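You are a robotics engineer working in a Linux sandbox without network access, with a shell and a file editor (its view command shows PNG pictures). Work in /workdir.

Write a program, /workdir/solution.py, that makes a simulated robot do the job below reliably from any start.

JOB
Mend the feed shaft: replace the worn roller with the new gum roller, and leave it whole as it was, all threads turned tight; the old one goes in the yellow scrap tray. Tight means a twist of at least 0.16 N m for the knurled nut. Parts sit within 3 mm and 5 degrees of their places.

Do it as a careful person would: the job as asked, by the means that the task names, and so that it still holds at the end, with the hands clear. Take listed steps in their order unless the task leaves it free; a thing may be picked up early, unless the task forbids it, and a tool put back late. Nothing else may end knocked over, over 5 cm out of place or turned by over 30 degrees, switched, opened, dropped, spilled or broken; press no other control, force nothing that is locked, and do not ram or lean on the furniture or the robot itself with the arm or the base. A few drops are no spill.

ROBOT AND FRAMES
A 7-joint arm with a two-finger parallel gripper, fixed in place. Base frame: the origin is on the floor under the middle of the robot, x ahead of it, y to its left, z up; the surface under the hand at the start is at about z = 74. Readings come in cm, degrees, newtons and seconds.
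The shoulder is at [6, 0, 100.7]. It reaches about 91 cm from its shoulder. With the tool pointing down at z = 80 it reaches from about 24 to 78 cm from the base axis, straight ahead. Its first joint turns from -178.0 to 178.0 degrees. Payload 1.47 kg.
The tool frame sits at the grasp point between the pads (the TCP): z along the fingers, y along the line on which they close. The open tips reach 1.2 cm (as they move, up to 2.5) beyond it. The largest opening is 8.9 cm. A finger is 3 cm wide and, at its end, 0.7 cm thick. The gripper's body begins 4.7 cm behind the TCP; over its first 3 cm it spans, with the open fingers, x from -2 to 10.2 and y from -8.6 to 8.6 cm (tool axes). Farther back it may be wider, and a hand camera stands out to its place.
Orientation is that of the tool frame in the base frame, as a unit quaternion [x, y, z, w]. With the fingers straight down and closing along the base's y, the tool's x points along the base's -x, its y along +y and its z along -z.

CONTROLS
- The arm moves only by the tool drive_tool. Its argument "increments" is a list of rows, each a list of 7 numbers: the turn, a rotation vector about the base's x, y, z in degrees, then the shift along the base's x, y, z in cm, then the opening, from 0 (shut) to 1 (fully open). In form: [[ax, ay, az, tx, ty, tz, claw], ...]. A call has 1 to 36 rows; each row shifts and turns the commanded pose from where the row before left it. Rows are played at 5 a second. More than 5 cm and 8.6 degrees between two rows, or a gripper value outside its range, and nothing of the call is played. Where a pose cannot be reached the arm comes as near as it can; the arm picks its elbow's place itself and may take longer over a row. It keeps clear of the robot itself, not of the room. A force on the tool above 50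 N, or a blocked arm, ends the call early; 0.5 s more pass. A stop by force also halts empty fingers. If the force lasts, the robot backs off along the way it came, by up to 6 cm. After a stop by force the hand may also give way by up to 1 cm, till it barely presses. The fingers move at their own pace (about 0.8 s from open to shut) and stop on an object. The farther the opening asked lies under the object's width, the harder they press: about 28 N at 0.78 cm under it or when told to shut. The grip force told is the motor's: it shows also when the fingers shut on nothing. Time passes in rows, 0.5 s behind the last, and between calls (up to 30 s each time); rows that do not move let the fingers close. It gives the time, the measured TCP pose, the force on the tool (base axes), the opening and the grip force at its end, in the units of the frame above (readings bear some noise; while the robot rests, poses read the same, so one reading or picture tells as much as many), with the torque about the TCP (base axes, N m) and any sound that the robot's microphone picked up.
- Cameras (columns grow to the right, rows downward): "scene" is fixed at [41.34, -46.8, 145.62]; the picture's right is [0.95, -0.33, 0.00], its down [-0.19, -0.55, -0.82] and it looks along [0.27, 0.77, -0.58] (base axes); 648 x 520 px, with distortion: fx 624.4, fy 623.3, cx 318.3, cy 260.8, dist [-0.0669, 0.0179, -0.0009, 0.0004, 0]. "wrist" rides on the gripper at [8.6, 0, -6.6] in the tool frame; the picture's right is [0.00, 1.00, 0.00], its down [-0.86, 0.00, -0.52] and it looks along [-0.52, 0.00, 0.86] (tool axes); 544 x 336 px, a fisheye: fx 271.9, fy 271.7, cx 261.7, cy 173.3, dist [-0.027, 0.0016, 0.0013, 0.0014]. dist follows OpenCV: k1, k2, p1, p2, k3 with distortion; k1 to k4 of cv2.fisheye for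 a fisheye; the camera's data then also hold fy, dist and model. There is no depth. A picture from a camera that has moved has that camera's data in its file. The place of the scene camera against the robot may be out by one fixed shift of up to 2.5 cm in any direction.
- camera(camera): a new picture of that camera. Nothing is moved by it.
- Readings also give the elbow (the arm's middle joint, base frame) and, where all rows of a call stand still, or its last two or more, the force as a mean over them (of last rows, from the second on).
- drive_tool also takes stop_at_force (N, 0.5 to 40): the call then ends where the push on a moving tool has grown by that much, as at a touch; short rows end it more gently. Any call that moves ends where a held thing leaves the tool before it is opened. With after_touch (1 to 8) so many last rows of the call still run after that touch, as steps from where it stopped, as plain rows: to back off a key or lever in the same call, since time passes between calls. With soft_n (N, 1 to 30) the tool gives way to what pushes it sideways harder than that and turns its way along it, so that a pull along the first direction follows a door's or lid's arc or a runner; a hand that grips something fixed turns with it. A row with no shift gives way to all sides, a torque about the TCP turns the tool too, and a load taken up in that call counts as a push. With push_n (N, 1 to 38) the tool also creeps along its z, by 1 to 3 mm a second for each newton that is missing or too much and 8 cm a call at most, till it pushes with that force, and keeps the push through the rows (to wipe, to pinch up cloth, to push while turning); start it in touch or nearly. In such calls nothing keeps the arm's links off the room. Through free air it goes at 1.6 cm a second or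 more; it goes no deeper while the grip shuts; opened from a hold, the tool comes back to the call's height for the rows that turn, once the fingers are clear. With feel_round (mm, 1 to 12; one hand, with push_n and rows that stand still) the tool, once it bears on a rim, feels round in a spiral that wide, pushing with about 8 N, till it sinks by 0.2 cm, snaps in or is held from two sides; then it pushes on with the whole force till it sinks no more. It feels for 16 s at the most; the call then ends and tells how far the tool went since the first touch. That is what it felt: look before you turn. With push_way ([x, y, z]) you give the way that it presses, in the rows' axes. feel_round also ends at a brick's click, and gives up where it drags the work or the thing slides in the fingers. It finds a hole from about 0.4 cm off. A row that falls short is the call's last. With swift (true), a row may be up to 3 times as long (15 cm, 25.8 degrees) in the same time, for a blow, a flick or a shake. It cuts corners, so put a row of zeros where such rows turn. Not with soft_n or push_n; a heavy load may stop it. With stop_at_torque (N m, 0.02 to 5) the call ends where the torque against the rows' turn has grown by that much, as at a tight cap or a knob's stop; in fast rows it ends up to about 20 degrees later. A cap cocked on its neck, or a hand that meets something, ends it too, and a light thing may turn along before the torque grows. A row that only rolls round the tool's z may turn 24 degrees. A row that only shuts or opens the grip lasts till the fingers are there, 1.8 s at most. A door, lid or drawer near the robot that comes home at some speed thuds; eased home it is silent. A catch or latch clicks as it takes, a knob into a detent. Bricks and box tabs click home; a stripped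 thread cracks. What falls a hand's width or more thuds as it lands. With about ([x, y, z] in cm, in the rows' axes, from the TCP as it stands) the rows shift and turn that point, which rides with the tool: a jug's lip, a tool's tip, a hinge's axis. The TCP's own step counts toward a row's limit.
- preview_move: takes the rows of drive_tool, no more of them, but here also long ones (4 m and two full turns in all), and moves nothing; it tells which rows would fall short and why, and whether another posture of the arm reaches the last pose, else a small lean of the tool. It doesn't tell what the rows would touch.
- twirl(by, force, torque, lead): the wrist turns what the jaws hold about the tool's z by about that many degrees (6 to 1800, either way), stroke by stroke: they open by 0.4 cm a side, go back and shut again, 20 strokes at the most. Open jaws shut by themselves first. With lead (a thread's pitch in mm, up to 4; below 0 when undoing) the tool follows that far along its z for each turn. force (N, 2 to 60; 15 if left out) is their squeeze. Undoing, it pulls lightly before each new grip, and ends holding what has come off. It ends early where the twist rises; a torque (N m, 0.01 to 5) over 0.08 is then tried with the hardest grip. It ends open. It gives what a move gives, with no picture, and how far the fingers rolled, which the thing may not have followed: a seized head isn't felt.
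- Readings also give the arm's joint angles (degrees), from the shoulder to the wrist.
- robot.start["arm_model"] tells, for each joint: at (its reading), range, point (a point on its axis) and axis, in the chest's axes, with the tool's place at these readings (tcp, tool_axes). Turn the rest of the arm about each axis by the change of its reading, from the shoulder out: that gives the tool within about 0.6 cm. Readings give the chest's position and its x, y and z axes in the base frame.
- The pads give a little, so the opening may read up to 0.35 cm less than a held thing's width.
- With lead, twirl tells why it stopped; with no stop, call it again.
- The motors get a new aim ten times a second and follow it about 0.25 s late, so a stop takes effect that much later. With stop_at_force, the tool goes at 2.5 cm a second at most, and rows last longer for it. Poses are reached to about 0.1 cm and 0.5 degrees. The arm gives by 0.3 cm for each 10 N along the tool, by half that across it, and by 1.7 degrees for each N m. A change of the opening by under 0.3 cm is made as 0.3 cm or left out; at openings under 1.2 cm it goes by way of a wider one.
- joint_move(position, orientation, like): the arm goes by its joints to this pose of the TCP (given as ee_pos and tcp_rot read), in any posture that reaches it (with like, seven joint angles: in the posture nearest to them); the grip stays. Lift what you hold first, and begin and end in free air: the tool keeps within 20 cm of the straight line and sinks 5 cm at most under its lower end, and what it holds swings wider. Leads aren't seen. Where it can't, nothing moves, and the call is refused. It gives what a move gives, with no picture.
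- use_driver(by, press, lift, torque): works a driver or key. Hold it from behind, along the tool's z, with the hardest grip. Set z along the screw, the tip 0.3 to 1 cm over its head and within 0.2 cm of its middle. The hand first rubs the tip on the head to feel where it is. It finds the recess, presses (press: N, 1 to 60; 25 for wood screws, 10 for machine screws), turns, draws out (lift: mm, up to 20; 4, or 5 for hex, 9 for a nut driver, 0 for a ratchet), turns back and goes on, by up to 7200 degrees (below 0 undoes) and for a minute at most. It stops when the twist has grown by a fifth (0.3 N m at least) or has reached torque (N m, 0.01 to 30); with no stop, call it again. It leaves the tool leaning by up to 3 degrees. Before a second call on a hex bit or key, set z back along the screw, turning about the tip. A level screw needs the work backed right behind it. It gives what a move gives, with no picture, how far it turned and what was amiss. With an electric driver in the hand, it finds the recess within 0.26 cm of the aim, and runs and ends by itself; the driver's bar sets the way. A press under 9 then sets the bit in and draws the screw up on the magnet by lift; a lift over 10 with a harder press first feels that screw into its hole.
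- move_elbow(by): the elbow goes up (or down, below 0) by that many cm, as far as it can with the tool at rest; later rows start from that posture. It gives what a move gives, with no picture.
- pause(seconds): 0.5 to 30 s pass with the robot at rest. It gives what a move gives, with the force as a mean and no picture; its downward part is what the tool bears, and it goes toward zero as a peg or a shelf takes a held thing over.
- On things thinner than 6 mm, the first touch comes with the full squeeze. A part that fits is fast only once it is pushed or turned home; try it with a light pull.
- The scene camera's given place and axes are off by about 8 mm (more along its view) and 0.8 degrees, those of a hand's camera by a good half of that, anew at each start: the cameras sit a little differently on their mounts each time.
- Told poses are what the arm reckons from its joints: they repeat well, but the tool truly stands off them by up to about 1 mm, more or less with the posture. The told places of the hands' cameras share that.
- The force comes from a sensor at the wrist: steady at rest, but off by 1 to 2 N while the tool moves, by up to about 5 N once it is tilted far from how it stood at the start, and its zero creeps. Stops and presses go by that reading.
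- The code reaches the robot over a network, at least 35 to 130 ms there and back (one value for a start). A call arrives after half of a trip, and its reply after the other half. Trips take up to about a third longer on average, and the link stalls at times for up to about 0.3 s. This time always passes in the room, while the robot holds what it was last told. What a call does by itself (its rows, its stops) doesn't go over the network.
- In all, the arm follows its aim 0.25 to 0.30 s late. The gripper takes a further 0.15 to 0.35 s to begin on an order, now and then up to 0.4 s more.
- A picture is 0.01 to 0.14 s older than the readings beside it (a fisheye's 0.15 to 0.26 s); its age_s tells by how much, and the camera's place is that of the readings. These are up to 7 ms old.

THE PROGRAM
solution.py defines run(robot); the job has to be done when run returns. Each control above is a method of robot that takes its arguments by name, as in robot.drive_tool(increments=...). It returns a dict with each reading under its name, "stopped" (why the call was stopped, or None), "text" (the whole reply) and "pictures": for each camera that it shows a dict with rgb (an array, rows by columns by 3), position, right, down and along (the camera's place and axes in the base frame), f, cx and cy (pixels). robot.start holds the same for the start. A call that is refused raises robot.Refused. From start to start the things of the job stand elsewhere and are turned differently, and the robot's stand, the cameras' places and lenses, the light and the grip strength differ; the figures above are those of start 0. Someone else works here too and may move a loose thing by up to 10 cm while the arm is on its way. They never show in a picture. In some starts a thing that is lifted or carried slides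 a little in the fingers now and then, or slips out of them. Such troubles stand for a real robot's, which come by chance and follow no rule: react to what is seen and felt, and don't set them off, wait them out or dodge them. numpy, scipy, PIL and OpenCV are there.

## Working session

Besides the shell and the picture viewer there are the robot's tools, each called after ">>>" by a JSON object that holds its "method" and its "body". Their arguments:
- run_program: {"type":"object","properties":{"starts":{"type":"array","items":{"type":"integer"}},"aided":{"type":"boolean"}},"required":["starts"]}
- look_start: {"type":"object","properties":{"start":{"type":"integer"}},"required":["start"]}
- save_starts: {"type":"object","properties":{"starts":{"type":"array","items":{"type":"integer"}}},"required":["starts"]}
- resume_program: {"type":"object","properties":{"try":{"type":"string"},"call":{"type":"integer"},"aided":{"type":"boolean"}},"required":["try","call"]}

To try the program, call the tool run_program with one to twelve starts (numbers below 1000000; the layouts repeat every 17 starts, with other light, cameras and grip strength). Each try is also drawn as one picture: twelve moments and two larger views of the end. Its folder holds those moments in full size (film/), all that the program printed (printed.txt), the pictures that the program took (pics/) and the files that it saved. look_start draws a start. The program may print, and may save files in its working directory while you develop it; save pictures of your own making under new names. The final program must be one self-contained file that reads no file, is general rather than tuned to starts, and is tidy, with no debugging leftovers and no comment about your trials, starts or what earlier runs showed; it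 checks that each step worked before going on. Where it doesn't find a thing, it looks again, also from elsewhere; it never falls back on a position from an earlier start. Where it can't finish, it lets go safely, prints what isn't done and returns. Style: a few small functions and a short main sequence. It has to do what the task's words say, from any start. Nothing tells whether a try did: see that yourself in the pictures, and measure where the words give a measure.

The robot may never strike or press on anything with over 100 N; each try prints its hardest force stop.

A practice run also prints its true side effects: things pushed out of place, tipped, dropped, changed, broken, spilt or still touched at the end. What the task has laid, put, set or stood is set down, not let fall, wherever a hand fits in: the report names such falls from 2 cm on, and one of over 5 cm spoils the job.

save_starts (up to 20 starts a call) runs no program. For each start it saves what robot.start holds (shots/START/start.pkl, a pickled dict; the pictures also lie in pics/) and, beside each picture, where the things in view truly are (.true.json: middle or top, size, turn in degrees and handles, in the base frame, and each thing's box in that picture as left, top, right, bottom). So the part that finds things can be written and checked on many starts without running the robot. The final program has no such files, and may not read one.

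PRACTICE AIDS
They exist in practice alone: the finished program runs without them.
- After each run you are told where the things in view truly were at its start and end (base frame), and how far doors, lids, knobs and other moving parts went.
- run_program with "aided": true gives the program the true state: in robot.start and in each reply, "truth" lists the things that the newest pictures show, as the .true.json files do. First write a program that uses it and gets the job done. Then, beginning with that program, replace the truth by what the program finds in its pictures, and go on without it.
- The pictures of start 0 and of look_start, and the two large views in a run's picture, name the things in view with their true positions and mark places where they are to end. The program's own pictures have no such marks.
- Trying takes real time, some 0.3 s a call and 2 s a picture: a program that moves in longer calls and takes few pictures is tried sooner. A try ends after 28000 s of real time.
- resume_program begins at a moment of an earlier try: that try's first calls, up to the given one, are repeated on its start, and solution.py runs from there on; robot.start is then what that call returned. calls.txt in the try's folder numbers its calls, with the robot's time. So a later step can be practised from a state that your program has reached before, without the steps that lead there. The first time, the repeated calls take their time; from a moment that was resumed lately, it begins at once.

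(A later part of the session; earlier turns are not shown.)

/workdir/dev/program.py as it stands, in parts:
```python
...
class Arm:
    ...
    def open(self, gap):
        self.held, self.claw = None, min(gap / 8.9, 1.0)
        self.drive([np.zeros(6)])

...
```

>>> {"method": "run_program", "body": {"starts": [2000,2001,2002,2003,2004,2005,2006,2007,2008,2009,2010,2011]}}

```text
start 2000: the program ran to its end; ended at 881 s after 252 calls; force stops 0; side effects: none; picture: runs/027_start2000/film.png
truly, at the start (base frame, cm): shaft bearing middle [66.0, -20.0, 78.5], turned -90.0 degrees; brass spacer middle [66.0, -20.0, 79.9], turned -90.0 degrees; gum roller middle [66.5, -42.2, 75.4], turned -125.0 degrees; grooved pulley middle [66.0, -20.0, 84.4], turned -90.0 degrees; gum roller middle [66.0, -20.0, 86.7], turned -90.0 degrees; shaft bearing middle [66.0, -20.0, 88.6], turned -90.0 degrees; timing pulley middle [66.0, -20.0, 90.2], turned -90.0 degrees; knurled nut middle [66.0, -20.0, 92.0], turned -90.0 degrees; worn roller middle [66.0, -20.0, 82.1], turned -90.0 degrees; yellow scrap tray top [67.0, 6.0, 74.4], turned -90.0 degrees
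truly, at the end (base frame, cm): shaft bearing middle [66.0, -20.0, 78.5], turned -91.0 degrees; brass spacer middle [66.0, -20.0, 79.9], turned -91.0 degrees; gum roller middle [66.0, -20.0, 82.1], turned -110.0 degrees; grooved pulley middle [66.0, -20.0, 84.4], turned -94.0 degrees; gum roller middle [66.0, -20.0, 86.7], turned -97.0 degrees; shaft bearing middle [66.0, -20.0, 88.6], turned -96.0 degrees; timing pulley middle [66.0, -20.0, 90.2], turned -92.0 degrees; knurled nut middle [66.0, -20.0, 92.0], turned 10.0 degrees; worn roller middle [66.8, 5.8, 75.8], turned -67.0 degrees; yellow scrap tray top [67.0, 6.0, 74.4], turned -90.0 degrees; scrap tray middle [67.0, 6.0, 75.7], turned -90.0 degrees; leaflet middle [92.7, -11.8, 87.3], turned -83.0 degrees
Done: the roller is replaced and the nut is tight.

start 2001: the program ran to its end; ended at 845 s after 255 calls; force stops 0; side effects: none; picture: runs/027_start2001/film.png
truly, at the start (base frame, cm): shaft bearing middle [60.8, 39.6, 78.5], turned -45.0 degrees; brass spacer middle [60.8, 39.6, 79.9], turned -45.0 degrees; gum roller middle [52.4, 26.0, 75.4], turned 166.0 degrees; grooved pulley middle [60.8, 39.6, 84.4], turned -45.0 degrees; gum roller middle [60.8, 39.6, 86.7], turned -45.0 degrees; shaft bearing middle [60.8, 39.6, 88.6], turned -45.0 degrees; timing pulley middle [60.8, 39.6, 90.2], turned -45.0 degrees; knurled nut middle [60.8, 39.6, 92.0], turned -45.0 degrees; worn roller middle [60.8, 39.6, 82.1], turned -45.0 degrees; yellow scrap tray top [43.1, 58.7, 74.4], turned -45.0 degrees
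truly, at the end (base frame, cm): shaft bearing middle [60.8, 39.6, 78.5], turned -45.0 degrees; brass spacer middle [60.8, 39.6, 79.9], turned -45.0 degrees; gum roller middle [60.8, 39.6, 82.1], turned 173.0 degrees; grooved pulley middle [60.8, 39.6, 84.4], turned -45.0 degrees; gum roller middle [60.8, 39.6, 86.7], turned -44.0 degrees; shaft bearing middle [60.8, 39.6, 88.6], turned -44.0 degrees; timing pulley middle [60.8, 39.6, 90.2], turned -45.0 degrees; knurled nut middle [60.8, 39.6, 92.0], turned 64.0 degrees; worn roller middle [43.4, 58.3, 75.8], turned -24.0 degrees; scrap tray middle [43.2, 58.7, 75.7], turned -45.0 degrees; leaflet middle [81.7, 48.8, 87.3], turned -57.0 degrees
Done: the roller is replaced and the nut is tight.

start 2002: the program ran to its end; ended at 892 s after 283 calls; force stops 0; side effects: none; picture: runs/027_start2002/film.png
truly, at the start (base frame, cm): shaft bearing middle [50.2, -36.0, 78.5], turned -135.0 degrees; brass spacer middle [50.2, -36.0, 79.9], turned -135.0 degrees; gum roller middle [36.0, -41.1, 75.4], turned 61.0 degrees; grooved pulley middle [50.2, -36.0, 84.4], turned -135.0 degrees; gum roller middle [50.2, -36.0, 86.7], turned -135.0 degrees; shaft bearing middle [50.2, -36.0, 88.6], turned -135.0 degrees; timing pulley middle [50.2, -36.0, 90.2], turned -135.0 degrees; knurled nut middle [50.2, -36.0, 92.0], turned -135.0 degrees; worn roller middle [50.2, -36.0, 82.1], turned -135.0 degrees; yellow scrap tray top [69.3, -18.4, 74.4], turned -135.0 degrees
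truly, at the end (base frame, cm): shaft bearing middle [50.2, -36.0, 78.5], turned -135.0 degrees; brass spacer middle [50.2, -36.0, 79.9], turned -135.0 degrees; gum roller middle [50.3, -36.1, 82.1], turned 76.0 degrees; grooved pulley middle [50.2, -36.0, 84.4], turned -136.0 degrees; gum roller middle [50.2, -36.0, 86.7], turned -136.0 degrees; shaft bearing middle [50.2, -36.1, 88.6], turned -136.0 degrees; timing pulley middle [50.2, -36.0, 90.2], turned -164.0 degrees; knurled nut middle [50.2, -36.0, 92.0], turned -29.0 degrees; worn roller middle [69.0, -18.6, 75.8], turned -115.0 degrees; yellow scrap tray top [69.4, -18.4, 74.4], turned -135.0 degrees; leaflet middle [62.2, -57.2, 87.3], turned -153.0 degrees; scrap tray middle [69.4, -18.4, 75.7], turned -135.0 degrees
Trouble: the timing pulley is not properly in the fingers.
Done: the roller is replaced and the nut is tight.

start 2003: the program ran to its end; ended at 977 s after 315 calls; force stops 0; side effects: none; picture: runs/027_start2003/film.png
truly, at the start (base frame, cm): shaft bearing middle [61.0, 5.0, 78.5], turned -90.0 degrees; brass spacer middle [61.0, 5.0, 79.9], turned -90.0 degrees; gum roller middle [53.9, -8.9, 75.4], turned -28.0 degrees; grooved pulley middle [61.0, 5.0, 84.4], turned -90.0 degrees; gum roller middle [61.0, 5.0, 86.7], turned -90.0 degrees; shaft bearing middle [61.0, 5.0, 88.6], turned -90.0 degrees; timing pulley middle [61.0, 5.0, 90.2], turned -90.0 degrees; knurled nut middle [61.0, 5.0, 92.0], turned -90.0 degrees; worn roller middle [61.0, 5.0, 82.1], turned -90.0 degrees; yellow scrap tray top [62.0, 31.0, 74.4], turned -90.0 degrees
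truly, at the end (base frame, cm): shaft bearing middle [61.0, 5.0, 78.5], turned -90.0 degrees; brass spacer middle [61.0, 5.0, 79.9], turned -90.0 degrees; gum roller middle [61.0, 5.0, 82.1], turned -11.0 degrees; grooved pulley middle [61.0, 5.0, 84.4], turned -91.0 degrees; gum roller middle [61.0, 5.0, 86.7], turned -91.0 degrees; shaft bearing middle [61.0, 5.0, 88.6], turned -95.0 degrees; timing pulley middle [61.0, 5.0, 90.2], turned -96.0 degrees; knurled nut middle [61.0, 5.0, 92.0], turned 14.0 degrees; worn roller middle [62.0, 30.7, 75.8], turned -70.0 degrees; yellow scrap tray top [62.0, 31.0, 74.4], turned -90.0 degrees; scrap tray middle [62.0, 31.0, 75.7], turned -90.0 degrees; leaflet middle [89.1, 0.5, 87.3], turned -91.0 degrees
Trouble: the bearing is not properly in the fingers.
Trouble: the timing pulley is not properly in the fingers.
Done: the roller is replaced and the nut is tight.

start 2004: the program ran to its end; ended at 1036 s after 335 calls; force stops 0; side effects: none; picture: runs/027_start2004/film.png
truly, at the start (base frame, cm): shaft bearing middle [71.0, -5.0, 78.5], turned -90.0 degrees; brass spacer middle [71.0, -5.0, 79.9], turned -90.0 degrees; gum roller middle [57.5, -15.6, 75.4], turned -48.0 degrees; grooved pulley middle [71.0, -5.0, 84.4], turned -90.0 degrees; gum roller middle [71.0, -5.0, 86.7], turned -90.0 degrees; shaft bearing middle [71.0, -5.0, 88.6], turned -90.0 degrees; timing pulley middle [71.0, -5.0, 90.2], turned -90.0 degrees; knurled nut middle [71.0, -5.0, 92.0], turned -90.0 degrees; worn roller middle [71.0, -5.0, 82.1], turned -90.0 degrees; yellow scrap tray top [72.0, 21.0, 74.4], turned -90.0 degrees
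truly, at the end (base frame, cm): shaft bearing middle [71.0, -5.0, 78.5], turned -91.0 degrees; brass spacer middle [71.0, -5.0, 79.9], turned -91.0 degrees; gum roller middle [71.0, -5.0, 82.1], turned -36.0 degrees; grooved pulley middle [71.0, -5.0, 84.4], turned -90.0 degrees; gum roller middle [71.0, -5.0, 86.7], turned -90.0 degrees; shaft bearing middle [71.0, -5.0, 88.6], turned -86.0 degrees; timing pulley middle [71.0, -5.0, 90.2], turned -90.0 degrees; knurled nut middle [71.0, -5.0, 92.0], turned 22.0 degrees; worn roller middle [71.8, 20.7, 75.8], turned 92.0 degrees; yellow scrap tray top [72.3, 21.0, 74.4], turned -90.0 degrees; leaflet middle [89.5, -14.3, 87.3], turned -79.0 degrees; scrap tray middle [72.3, 21.0, 75.7], turned -90.0 degrees
Trouble: the worn roller is not properly in the fingers.
Trouble: the hand met something on its way to the worn roller.
Done: the roller is replaced and the nut is tight.

start 2005: the program ran to its end; ended at 873 s after 253 calls; force stops 0; side effects: none; picture: runs/027_start2005/film.png
truly, at the start (base frame, cm): shaft bearing middle [61.0, 25.0, 78.5], turned -90.0 degrees; brass spacer middle [61.0, 25.0, 79.9], turned -90.0 degrees; gum roller middle [62.8, 7.5, 75.4], turned -132.0 degrees; grooved pulley middle [61.0, 25.0, 84.4], turned -90.0 degrees; gum roller middle [61.0, 25.0, 86.7], turned -90.0 degrees; shaft bearing middle [61.0, 25.0, 88.6], turned -90.0 degrees; timing pulley middle [61.0, 25.0, 90.2], turned -90.0 degrees; knurled nut middle [61.0, 25.0, 92.0], turned -90.0 degrees; worn roller middle [61.0, 25.0, 82.1], turned -90.0 degrees; yellow scrap tray top [62.0, 51.0, 74.4], turned -90.0 degrees
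truly, at the end (base frame, cm): shaft bearing middle [61.0, 25.0, 78.5], turned -91.0 degrees; brass spacer middle [61.0, 25.0, 79.9], turned -92.0 degrees; gum roller middle [61.0, 25.0, 82.1], turned -116.0 degrees; grooved pulley middle [61.0, 25.0, 84.4], turned -93.0 degrees; gum roller middle [61.0, 25.0, 86.7], turned -90.0 degrees; shaft bearing middle [61.0, 25.0, 88.6], turned -91.0 degrees; timing pulley middle [61.0, 25.0, 90.2], turned -90.0 degrees; knurled nut middle [61.0, 25.0, 92.0], turned 16.0 degrees; worn roller middle [62.2, 50.6, 75.8], turned -74.0 degrees; yellow scrap tray top [62.1, 51.0, 74.4], turned -90.0 degrees; leaflet middle [84.3, 11.4, 87.3], turned -94.0 degrees; scrap tray middle [62.1, 51.0, 75.7], turned -90.0 degrees
Done: the roller is replaced and the nut is tight.

start 2006: the program ran to its end; ended at 890 s after 254 calls; force stops 0; side effects: none; picture: runs/027_start2006/film.png
truly, at the start (base frame, cm): shaft bearing middle [66.0, 20.0, 78.5], turned -90.0 degrees; brass spacer middle [66.0, 20.0, 79.9], turned -90.0 degrees; gum roller middle [56.4, 22.4, 75.4], turned -96.0 degrees; grooved pulley middle [66.0, 20.0, 84.4], turned -90.0 degrees; gum roller middle [66.0, 20.0, 86.7], turned -90.0 degrees; shaft bearing middle [66.0, 20.0, 88.6], turned -90.0 degrees; timing pulley middle [66.0, 20.0, 90.2], turned -90.0 degrees; knurled nut middle [66.0, 20.0, 92.0], turned -90.0 degrees; worn roller middle [66.0, 20.0, 82.1], turned -90.0 degrees; yellow scrap tray top [67.0, 46.0, 74.4], turned -90.0 degrees
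truly, at the end (base frame, cm): shaft bearing middle [66.0, 20.0, 78.5], turned -90.0 degrees; brass spacer middle [66.0, 20.0, 79.9], turned -90.0 degrees; gum roller middle [66.0, 20.0, 82.1], turned -91.0 degrees; grooved pulley middle [66.0, 20.0, 84.4], turned -89.0 degrees; gum roller middle [66.0, 20.0, 86.7], turned -88.0 degrees; shaft bearing middle [66.0, 20.0, 88.6], turned -89.0 degrees; timing pulley middle [66.0, 20.0, 90.2], turned -90.0 degrees; knurled nut middle [66.0, 20.0, 92.0], turned 21.0 degrees; worn roller middle [67.3, 45.9, 75.8], turned -72.0 degrees; yellow scrap tray top [67.0, 46.0, 74.4], turned -90.0 degrees; leaflet middle [91.1, 10.0, 87.3], turned -75.0 degrees; scrap tray middle [67.0, 46.0, 75.7], turned -90.0 degrees
Done: the roller is replaced and the nut is tight.

start 2007: the program ran to its end; ended at 833 s after 252 calls; force stops 0; side effects: none; picture: runs/027_start2007/film.png
truly, at the start (base frame, cm): shaft bearing middle [61.0, 0.0, 78.5], turned -90.0 degrees; brass spacer middle [61.0, 0.0, 79.9], turned -90.0 degrees; gum roller middle [69.4, 10.5, 75.4], turned -114.0 degrees; grooved pulley middle [61.0, 0.0, 84.4], turned -90.0 degrees; gum roller middle [61.0, 0.0, 86.7], turned -90.0 degrees; shaft bearing middle [61.0, 0.0, 88.6], turned -90.0 degrees; timing pulley middle [61.0, 0.0, 90.2], turned -90.0 degrees; knurled nut middle [61.0, 0.0, 92.0], turned -90.0 degrees; worn roller middle [61.0, 0.0, 82.1], turned -90.0 degrees; yellow scrap tray top [62.0, 26.0, 74.4], turned -90.0 degrees
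truly, at the end (base frame, cm): shaft bearing middle [61.0, 0.0, 78.5], turned -90.0 degrees; brass spacer middle [61.0, 0.0, 79.9], turned -90.0 degrees; gum roller middle [61.0, 0.0, 82.1], turned -164.0 degrees; grooved pulley middle [61.0, 0.0, 84.4], turned -90.0 degrees; gum roller middle [61.0, 0.0, 86.7], turned -90.0 degrees; shaft bearing middle [61.0, 0.0, 88.6], turned -89.0 degrees; timing pulley middle [61.0, 0.0, 90.2], turned -90.0 degrees; knurled nut middle [61.0, 0.0, 92.0], turned 9.0 degrees; worn roller middle [62.1, 25.9, 75.8], turned -66.0 degrees; yellow scrap tray top [62.0, 26.0, 74.4], turned -90.0 degrees; scrap tray middle [62.0, 26.0, 75.7], turned -90.0 degrees; leaflet middle [86.5, 6.8, 87.3], turned -89.0 degrees
Done: the roller is replaced and the nut is tight.

start 2008: the program ran to its end; ended at 859 s after 253 calls; force stops 0; side effects: none; picture: runs/027_start2008/film.png
truly, at the start (base frame, cm): shaft bearing middle [66.0, -5.0, 78.5], turned -90.0 degrees; brass spacer middle [66.0, -5.0, 79.9], turned -90.0 degrees; gum roller middle [65.6, -17.5, 75.4], turned -48.0 degrees; grooved pulley middle [66.0, -5.0, 84.4], turned -90.0 degrees; gum roller middle [66.0, -5.0, 86.7], turned -90.0 degrees; shaft bearing middle [66.0, -5.0, 88.6], turned -90.0 degrees; timing pulley middle [66.0, -5.0, 90.2], turned -90.0 degrees; knurled nut middle [66.0, -5.0, 92.0], turned -90.0 degrees; worn roller middle [66.0, -5.0, 82.1], turned -90.0 degrees; yellow scrap tray top [67.0, 21.0, 74.4], turned -90.0 degrees
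truly, at the end (base frame, cm): shaft bearing middle [66.0, -5.0, 78.5], turned -90.0 degrees; brass spacer middle [66.0, -5.0, 79.9], turned -90.0 degrees; gum roller middle [66.0, -5.0, 82.1], turned -37.0 degrees; grooved pulley middle [66.0, -5.0, 84.4], turned -91.0 degrees; gum roller middle [66.0, -5.0, 86.7], turned -90.0 degrees; shaft bearing middle [66.0, -5.0, 88.6], turned -89.0 degrees; timing pulley middle [66.0, -5.0, 90.2], turned -90.0 degrees; knurled nut middle [66.0, -5.0, 92.0], turned 24.0 degrees; worn roller middle [66.9, 20.7, 75.8], turned -68.0 degrees; yellow scrap tray top [67.0, 21.0, 74.4], turned -90.0 degrees; scrap tray middle [67.0, 21.0, 75.7], turned -90.0 degrees
Done: the roller is replaced and the nut is tight.

start 2009: the program ran to its end; ended at 866 s after 257 calls; force stops 0; side effects: none; picture: runs/027_start2009/film.png
truly, at the start (base frame, cm): shaft bearing middle [43.2, -50.2, 78.5], turned -135.0 degrees; brass spacer middle [43.2, -50.2, 79.9], turned -135.0 degrees; gum roller middle [31.1, -42.4, 75.4], turned 149.0 degrees; grooved pulley middle [43.2, -50.2, 84.4], turned -135.0 degrees; gum roller middle [43.2, -50.2, 86.7], turned -135.0 degrees; shaft bearing middle [43.2, -50.2, 88.6], turned -135.0 degrees; timing pulley middle [43.2, -50.2, 90.2], turned -135.0 degrees; knurled nut middle [43.2, -50.2, 92.0], turned -135.0 degrees; worn roller middle [43.2, -50.2, 82.1], turned -135.0 degrees; yellow scrap tray top [62.2, -32.5, 74.4], turned -135.0 degrees
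truly, at the end (base frame, cm): shaft bearing middle [43.2, -50.2, 78.5], turned -135.0 degrees; brass spacer middle [43.2, -50.2, 79.9], turned -135.0 degrees; gum roller middle [43.2, -50.2, 82.1], turned 155.0 degrees; grooved pulley middle [43.2, -50.2, 84.4], turned -135.0 degrees; gum roller middle [43.2, -50.2, 86.7], turned -135.0 degrees; shaft bearing middle [43.2, -50.2, 88.6], turned -135.0 degrees; timing pulley middle [43.2, -50.2, 90.2], turned -134.0 degrees; knurled nut middle [43.2, -50.2, 92.0], turned -25.0 degrees; worn roller middle [61.7, -33.0, 75.8], turned -113.0 degrees; yellow scrap tray top [62.3, -32.5, 74.4], turned -135.0 degrees; scrap tray middle [62.3, -32.5, 75.7], turned -135.0 degrees; leaflet middle [49.1, -73.3, 87.3], turned -142.0 degrees
Done: the roller is replaced and the nut is tight.

start 2010: the program ran to its end; ended at 869 s after 251 calls; force stops 0; side effects: none; picture: runs/027_start2010/film.png
truly, at the start (base frame, cm): shaft bearing middle [66.0, -20.0, 78.5], turned -90.0 degrees; brass spacer middle [66.0, -20.0, 79.9], turned -90.0 degrees; gum roller middle [57.8, -35.4, 75.4], turned 129.0 degrees; grooved pulley middle [66.0, -20.0, 84.4], turned -90.0 degrees; gum roller middle [66.0, -20.0, 86.7], turned -90.0 degrees; shaft bearing middle [66.0, -20.0, 88.6], turned -90.0 degrees; timing pulley middle [66.0, -20.0, 90.2], turned -90.0 degrees; knurled nut middle [66.0, -20.0, 92.0], turned -90.0 degrees; worn roller middle [66.0, -20.0, 82.1], turned -90.0 degrees; yellow scrap tray top [67.0, 6.0, 74.4], turned -90.0 degrees
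truly, at the end (base frame, cm): shaft bearing middle [66.0, -20.0, 78.5], turned -91.0 degrees; brass spacer middle [66.0, -20.0, 79.9], turned -91.0 degrees; gum roller middle [66.0, -20.0, 82.1], turned 145.0 degrees; grooved pulley middle [66.0, -20.0, 84.4], turned -93.0 degrees; gum roller middle [66.0, -20.0, 86.7], turned -93.0 degrees; shaft bearing middle [66.0, -20.0, 88.6], turned -94.0 degrees; timing pulley middle [66.0, -20.0, 90.2], turned -94.0 degrees; knurled nut middle [66.0, -20.0, 92.0], turned 19.0 degrees; worn roller middle [66.6, 5.8, 75.8], turned -66.0 degrees; yellow scrap tray top [67.0, 6.0, 74.4], turned -90.0 degrees; scrap tray middle [67.0, 6.0, 75.7], turned -90.0 degrees; leaflet middle [90.8, -15.4, 87.3], turned -109.0 degrees
Done: the roller is replaced and the nut is tight.

start 2011: the program ran to its end; ended at 916 s after 284 calls; force stops 0; side effects: none; picture: runs/027_start2011/film.png
truly, at the start (base frame, cm): shaft bearing middle [66.0, -20.0, 78.5], turned -90.0 degrees; brass spacer middle [66.0, -20.0, 79.9], turned -90.0 degrees; gum roller middle [53.2, -37.9, 75.4], turned 67.0 degrees; grooved pulley middle [66.0, -20.0, 84.4], turned -90.0 degrees; gum roller middle [66.0, -20.0, 86.7], turned -90.0 degrees; shaft bearing middle [66.0, -20.0, 88.6], turned -90.0 degrees; timing pulley middle [66.0, -20.0, 90.2], turned -90.0 degrees; knurled nut middle [66.0, -20.0, 92.0], turned -90.0 degrees; worn roller middle [66.0, -20.0, 82.1], turned -90.0 degrees; yellow scrap tray top [67.0, 6.0, 74.4], turned -90.0 degrees
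truly, at the end (base frame, cm): shaft bearing middle [66.0, -20.0, 78.5], turned -90.0 degrees; brass spacer middle [66.0, -20.0, 79.9], turned -91.0 degrees; gum roller middle [66.0, -20.0, 82.1], turned 88.0 degrees; grooved pulley middle [66.0, -20.0, 84.4], turned -97.0 degrees; gum roller middle [66.0, -20.0, 86.7], turned -90.0 degrees; shaft bearing middle [66.0, -20.0, 88.6], turned -93.0 degrees; timing pulley middle [66.0, -20.0, 90.2], turned 167.0 degrees; knurled nut middle [66.0, -20.0, 92.0], turned 11.0 degrees; worn roller middle [66.7, 5.8, 75.8], turned -67.0 degrees; yellow scrap tray top [67.0, 6.0, 74.4], turned -90.0 degrees; scrap tray middle [67.0, 6.0, 75.7], turned -90.0 degrees
Trouble: the timing pulley is not properly in the fingers.
Done: the roller is replaced and the nut is tight.
```

View /workdir/runs/027_start2004/film.png

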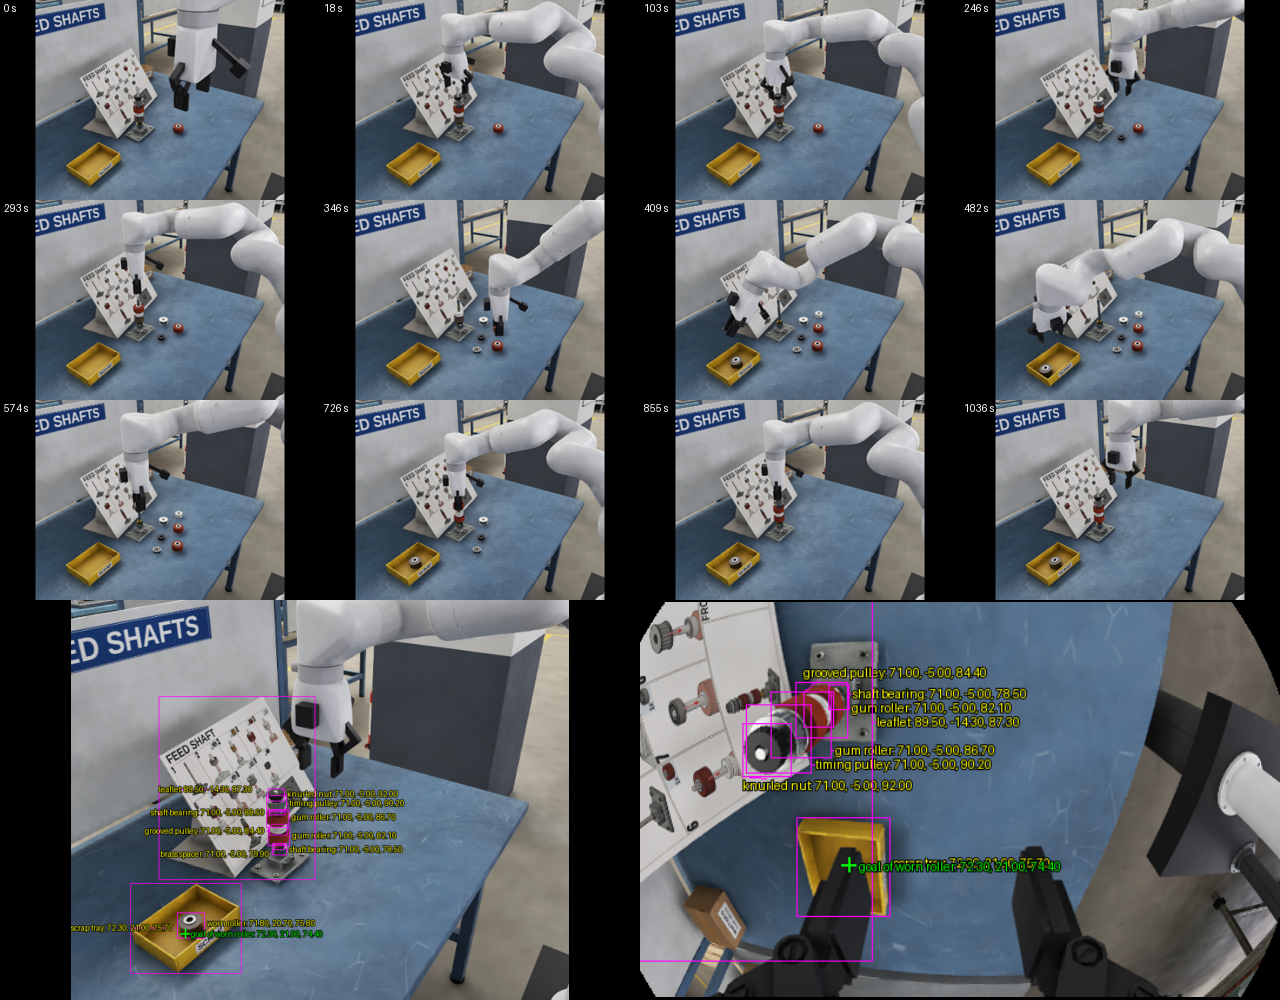

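View /workdir/runs/027_start2011/film.png

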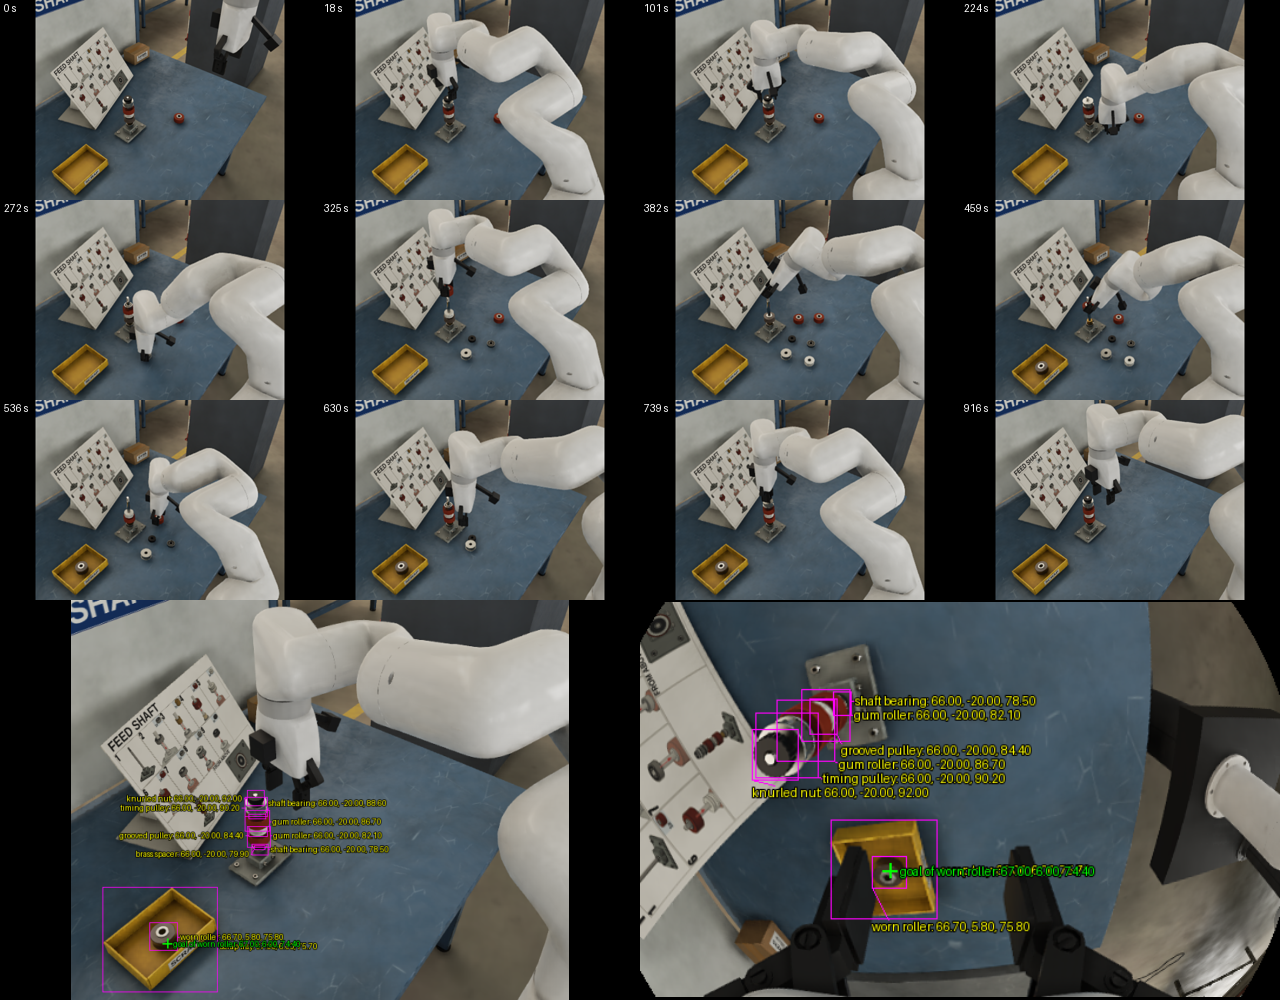

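```bash
cd /workdir/runs && ls 027_start2004 027_start2004/pics | head -30; head -5 027_start2004/calls.txt | cut -c1-250; for s in 2002 2003 2004 2011; do echo == $s; ls 027_start$s/pics | grep -c png; grep -n -i -E "left the|slip|held thing|fell|thud" 027_start$s/calls.txt | cut -c1-250 | head; done
```

```text
027_start2004:
calls.txt
film
film.png
pics
printed.txt
solution.py

027_start2004/pics:
000_scene.json
000_scene.png
000_wrist.json
000_wrist.png
003_wrist.json
003_wrist.png
006_wrist.json
006_wrist.png
008_wrist.json
008_wrist.png
011_wrist.json
011_wrist.png
013_wrist.json
013_wrist.png
016_wrist.json
016_wrist.png
018_wrist.json
018_wrist.png
020_wrist.json
020_wrist.png
040_wrist.json
1 4.0 s joint_move
2 5.0 s drive_tool
3 5.1 s camera
4 7.0 s drive_tool
5 7.1 s camera
== 2002
42
== 2003
50
== 2004
48
== 2011
42
```

```bash
cd /workdir && python3 - <<'EOF'
import cv2, numpy as np, glob, os
def sheet(s, lo, hi, out):
    calls={int(l.split()[0]):l.split()[1] for l in open(f'runs/027_start{s}/calls.txt') if l.split() and l.split()[0].isdigit()}
    T=[]
    for f in sorted(glob.glob(f'runs/027_start{s}/pics/*_wrist.png')):
        n=int(os.path.basename(f)[:3])
        if n in calls and lo<=float(calls[n])<=hi:
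            im=cv2.resize(cv2.imread(f),(408,252)); cv2.putText(im,f'{s} #{n} {calls[n]}s',(5,18),0,0.55,(0,255,255),2); T.append(im)
    while len(T)%4: T.append(0*T[0])
    cv2.imwrite(out,np.vstack([np.hstack(T[i:i+4]) for i in range(0,len(T),4)]))
sheet(2004,395,570,'pics/m1.png')
for s in (2002,2003,2011):
    print(s,[ (l.split()[0],l.split()[1]) for l in open(f'runs/027_start{s}/calls.txt') if 'camera' in l][8:])
EOF
```

```text
2002 [('32', '221.3'), ('50', '263.3'), ('65', '294.5'), ('80', '328.2'), ('95', '365.5'), ('110', '403.6'), ('119', '423.6'), ('121', '427.0'), ('135', '459.8'), ('139', '470.3'), ('141', '473.5'), ('155', '504.2'), ('160', '513.5'), ('162', '516.7'), ('179', '550.1'), ('184', '560.2'), ('186', '563.5'), ('200', '589.5'), ('205', '599.3'), ('207', '602.5'), ('218', '618.4'), ('222', '627.2'), ('224', '629.1'), ('226', '631.2'), ('228', '635.1'), ('230', '637.6'), ('236', '652.9'), ('238', '656.0'), ('252', '682.7'), ('257', '691.7'), ('259', '694.8'), ('280', '888.2')]
2003 [('32', '224.2'), ('51', '268.8'), ('70', '305.7'), ('74', '315.5'), ('76', '317.7'), ('78', '319.9'), ('80', '323.9'), ('82', '326.6'), ('88', '342.3'), ('90', '345.8'), ('100', '362.8'), ('115', '397.6'), ('130', '438.7'), ('145', '478.9'), ('154', '498.7'), ('156', '502.2'), ('170', '537.1'), ('175', '548.8'), ('177', '552.1'), ('191', '583.7'), ('195', '592.8'), ('197', '596.2'), ('211', '628.8'), ('216', '639.6'), ('218', '643.1'), ('232', '670.5'), ('237', '680.6'), ('239', '683.9'), ('251', '700.6'), ('255', '709.5'), ('257', '711.7'), ('259', '713.8'), ('261', '717.6'), ('263', '720.2'), ('269', '736.0'), ('271', '739.4'), ('285', '766.2'), ('289', '774.5'), ('291', '777.7'), ('312', '973.2')]
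2011 [('32', '220.5'), ('50', '263.4'), ('65', '295.1'), ('80', '331.0'), ('96', '369.9'), ('112', '409.4'), ('121', '429.5'), ('123', '432.8'), ('137', '468.6'), ('141', '478.9'), ('143', '482.1'), ('159', '516.7'), ('164', '526.2'), ('166', '529.5'), ('180', '562.5'), ('185', '573.0'), ('187', '576.4'), ('201', '603.2'), ('206', '612.8'), ('208', '616.0'), ('219', '631.8'), ('223', '641.0'), ('225', '643.1'), ('227', '645.0'), ('229', '648.8'), ('231', '651.4'), ('235', '660.0'), ('237', '663.1'), ('253', '705.8'), ('258', '714.6'), ('260', '717.8'), ('281', '911.9')]
```

View /workdir/pics/m1.png

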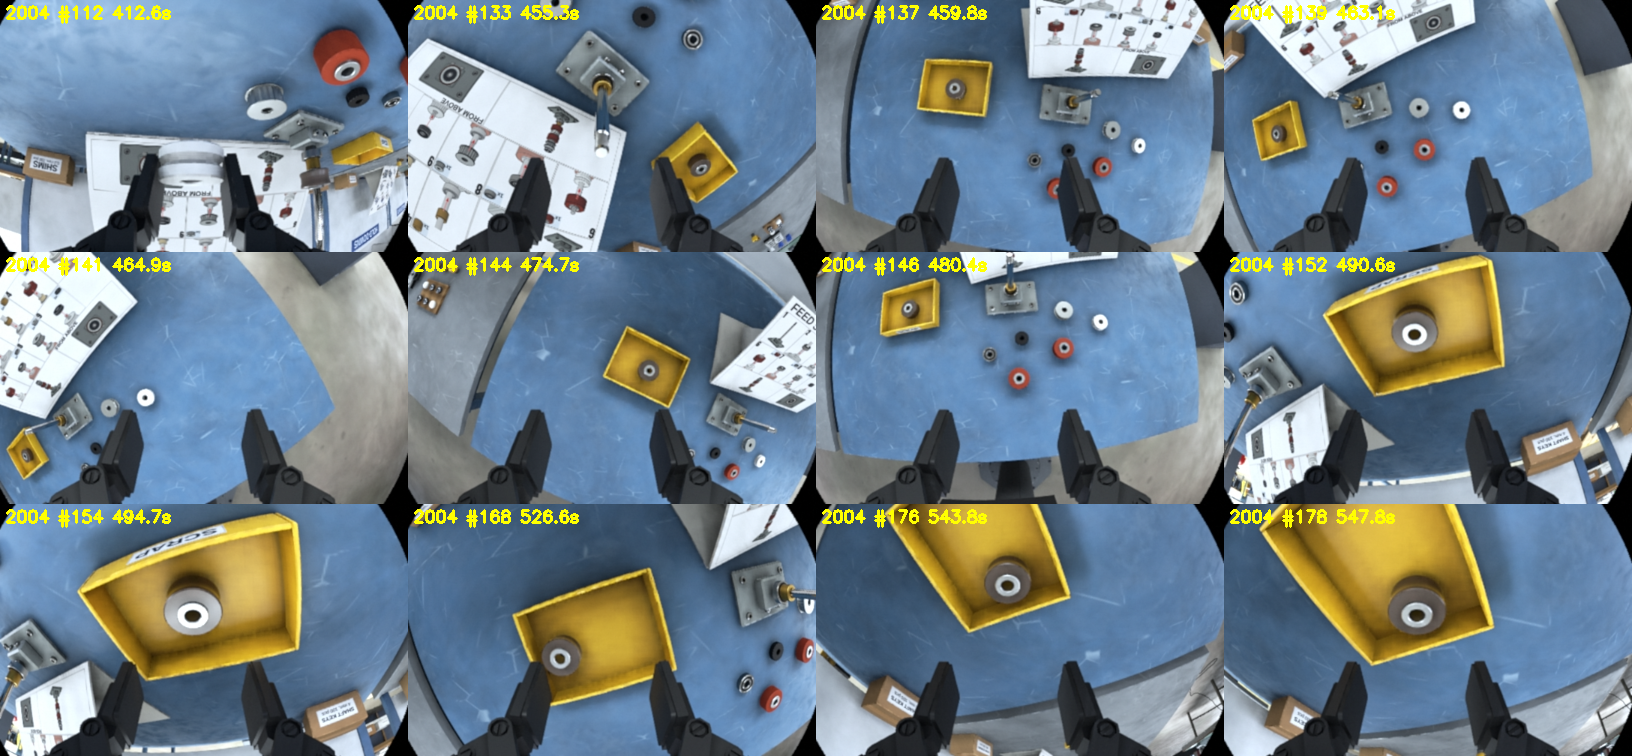

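View /workdir/runs/027_start2003/film.png

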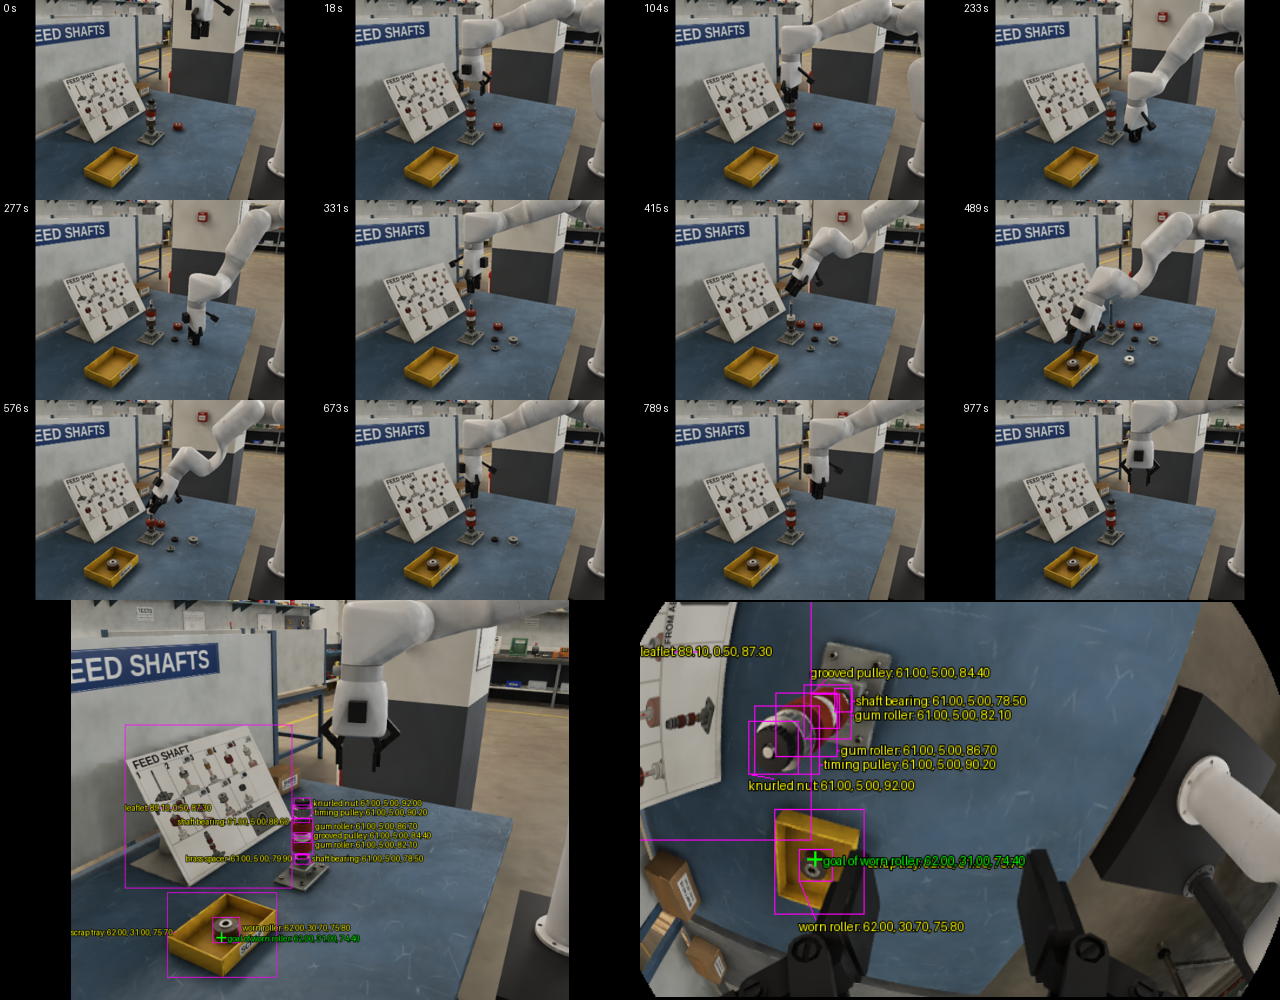

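```bash
cd /workdir && python3 - <<'EOF'
import cv2, numpy as np
T=[]
for s,ns in ((2002,(207,222,230,238)),(2003,(51,74,82,90)),(2003,(239,255,263,271)),(2011,(208,223,231,237))):
    for n in ns:
        im=cv2.resize(cv2.imread(f'runs/027_start{s}/pics/{n:03d}_wrist.png'),(408,252)); cv2.putText(im,f'{s} #{n}',(5,18),0,0.55,(0,255,255),2); T.append(im)
cv2.imwrite('pics/m1.png',np.vstack([np.hstack(T[i:i+4]) for i in range(0,len(T),4)]))
EOF
cmp solution.py dev/program.py && cmp solution.py runs/027_start2011/solution.py && echo same; grep -n "#" solution.py | cut -c1-130
```

```text
same
16:PLATE = TABLE + 1.0          # top of the plate under the shaft
17:LOW = TABLE + 4.0            # top of the block on the plate; higher things must never be touched
18:TIP = TABLE + 18.9           # top of the shaft
19:THREAD_START = TIP - 0.8     # underside of the nut when it rests on the first thread
20:TRAVEL = TIP + 1.7           # height at which the foot crosses the bench
23:SWINGS = range(25, 340, 10)  # swings that keep the last joint away from its ends
24:SWING = 45                   # the usual one
28:# The part's axis crosses the fingertips at tool x = inset, at `rise` over its underside.
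29:# Parts low on the shaft need tilted fingers, so that the shaft passes behind the palm.
47:    seat: float             # its underside when it sits on the shaft
49:    rings: list             # circles seen on its top face: (radius, height against the top)
50:    shade: float            # brightness of its middle against the bench, as a logarithm
52:    foot: np.ndarray = None     # where it was last seen or put; None in the hand or when lost
70:# ---------------------------------------------------------------- geometry
125:# ---------------------------------------------------------------- pictures
282:# ---------------------------------------------------------------- the arm
416:# ---------------------------------------------------------------- the bench
427:        self.blocked = []   # parking places that turned out to be taken
428:        self.tried = []     # (place, tilt, swing) of the approaches made since the last good grip
512:# ---------------------------------------------------------------- finding things
702:# ---------------------------------------------------------------- handling parts
[ WARN:0@0.019] global loadsave.cpp:275 findDecoder imread_('runs/027_start2002/pics/207_wrist.png'): can't open/read file: check file path/integrity
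Traceback (most recent call last):
  File "<stdin>", line 5, in <module>
cv2.error: OpenCV(4.12.0) /io/opencv/modules/imgproc/src/resize.cpp:4208: error: (-215:Assertion failed) !ssize.empty() in function 'resize'
```

View /workdir/pics/m1.png

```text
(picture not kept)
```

```bash
cd /workdir && python3 - <<'EOF'
import cv2, numpy as np, glob, os
T=[]
for s,ns in ((2002,(207,222,230,238)),(2003,(51,74,82,90)),(2003,(239,255,263,271)),(2011,(208,223,231,237))):
    have={int(os.path.basename(f)[:3]):f for f in glob.glob(f'runs/027_start{s}/pics/*_wrist.png')}
    print(s,sorted(have))
    for n in ns:
        k=min(have,key=lambda k:abs(k-n))
        im=cv2.resize(cv2.imread(have[k]),(408,252)); cv2.putText(im,f'{s} #{k}',(5,18),0,0.55,(0,255,255),2); T.append(im)
cv2.imwrite('pics/m2.png',np.vstack([np.hstack(T[i:i+4]) for i in range(0,len(T),4)]))
EOF
```

```text
2002 [0, 3, 6, 8, 10, 13, 15, 17, 20, 39, 60, 77, 94, 111, 128, 137, 140, 155, 159, 161, 177, 182, 184, 202, 208, 210, 225, 230, 232, 244, 248, 250, 252, 254, 256, 263, 265, 279, 285, 287, 310]
2003 [0, 3, 6, 8, 11, 13, 16, 18, 20, 40, 62, 83, 88, 90, 92, 94, 96, 103, 105, 116, 133, 150, 166, 176, 178, 193, 199, 201, 216, 220, 222, 237, 243, 245, 259, 265, 267, 279, 284, 286, 288, 290, 292, 298, 300, 315, 319, 321, 345]
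2003 [0, 3, 6, 8, 11, 13, 16, 18, 20, 40, 62, 83, 88, 90, 92, 94, 96, 103, 105, 116, 133, 150, 166, 176, 178, 193, 199, 201, 216, 220, 222, 237, 243, 245, 259, 265, 267, 279, 284, 286, 288, 290, 292, 298, 300, 315, 319, 321, 345]
2011 [0, 3, 6, 8, 11, 13, 16, 18, 20, 40, 61, 78, 95, 113, 131, 141, 143, 158, 162, 164, 182, 187, 189, 204, 210, 212, 227, 232, 234, 246, 250, 252, 254, 256, 258, 262, 264, 282, 287, 289, 313]
```

View /workdir/pics/m2.png

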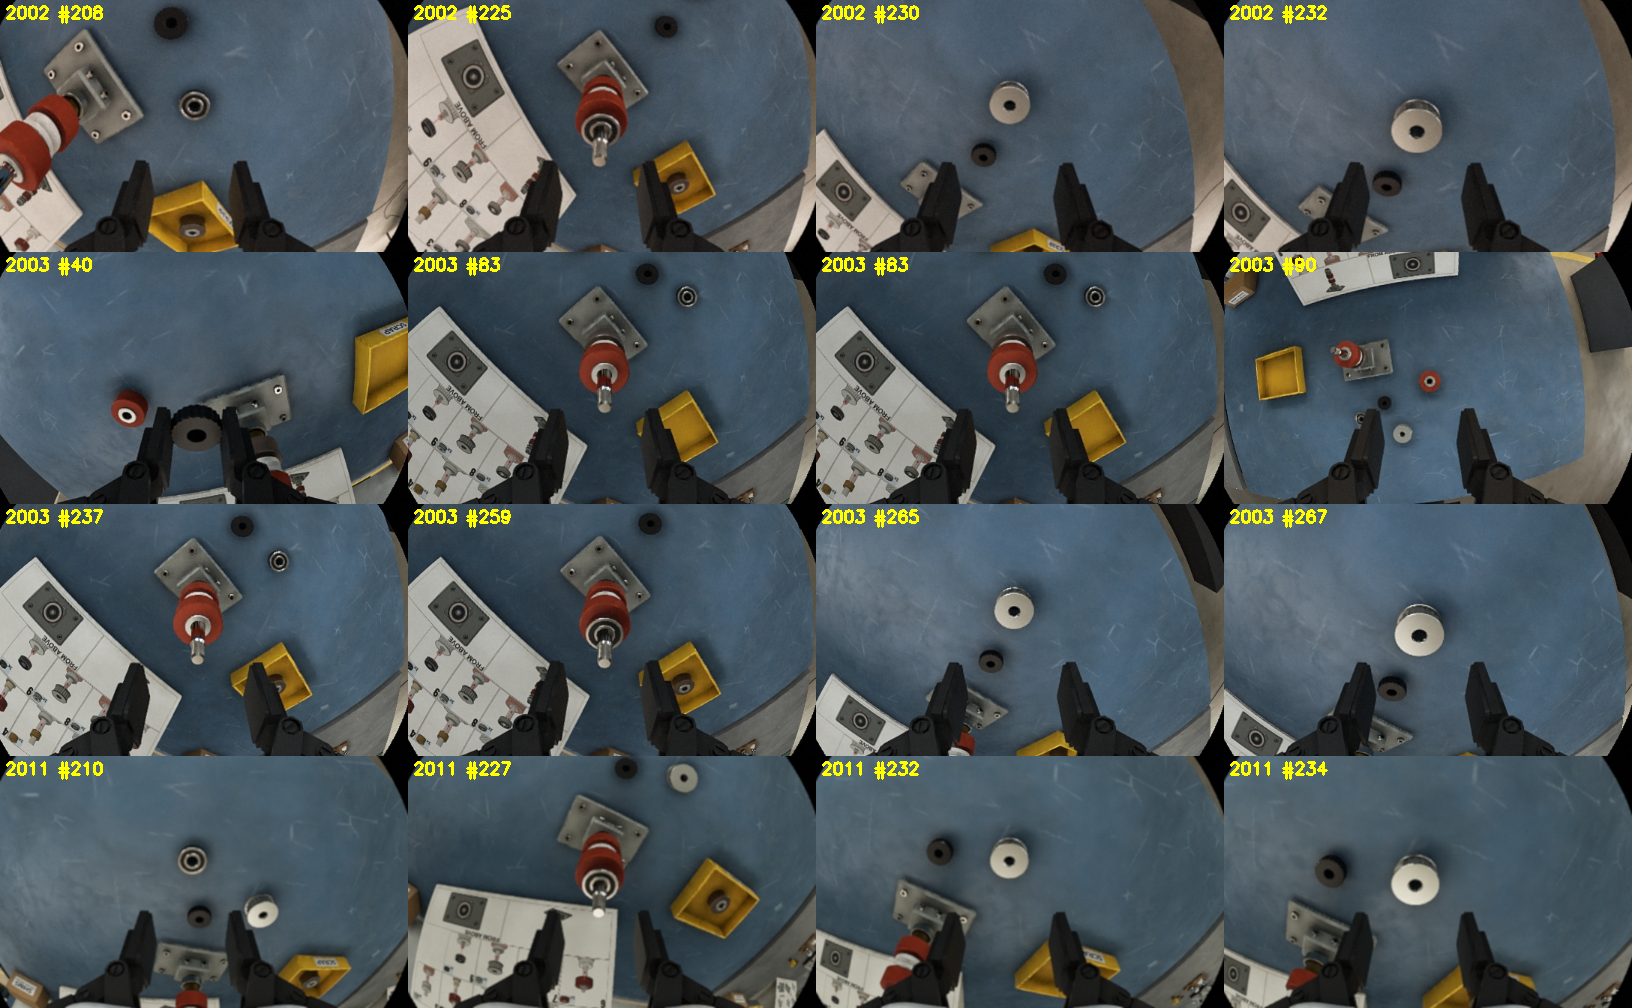

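```bash
cd /workdir && python3 - <<'EOF'
import cv2, numpy as np
T=[]
for s,ns in ((2002,(244,248,256,265)),(2003,(279,284,292,300)),(2011,(246,250,258,264))):
    for n in ns:
        im=cv2.resize(cv2.imread(f'runs/027_start{s}/pics/{n:03d}_wrist.png'),(408,252)); cv2.putText(im,f'{s} #{n}',(5,18),0,0.55,(0,255,255),2); T.append(im)
cv2.imwrite('pics/m3.png',np.vstack([np.hstack(T[i:i+4]) for i in range(0,len(T),4)]))
EOF
```

```text
(no output)
```

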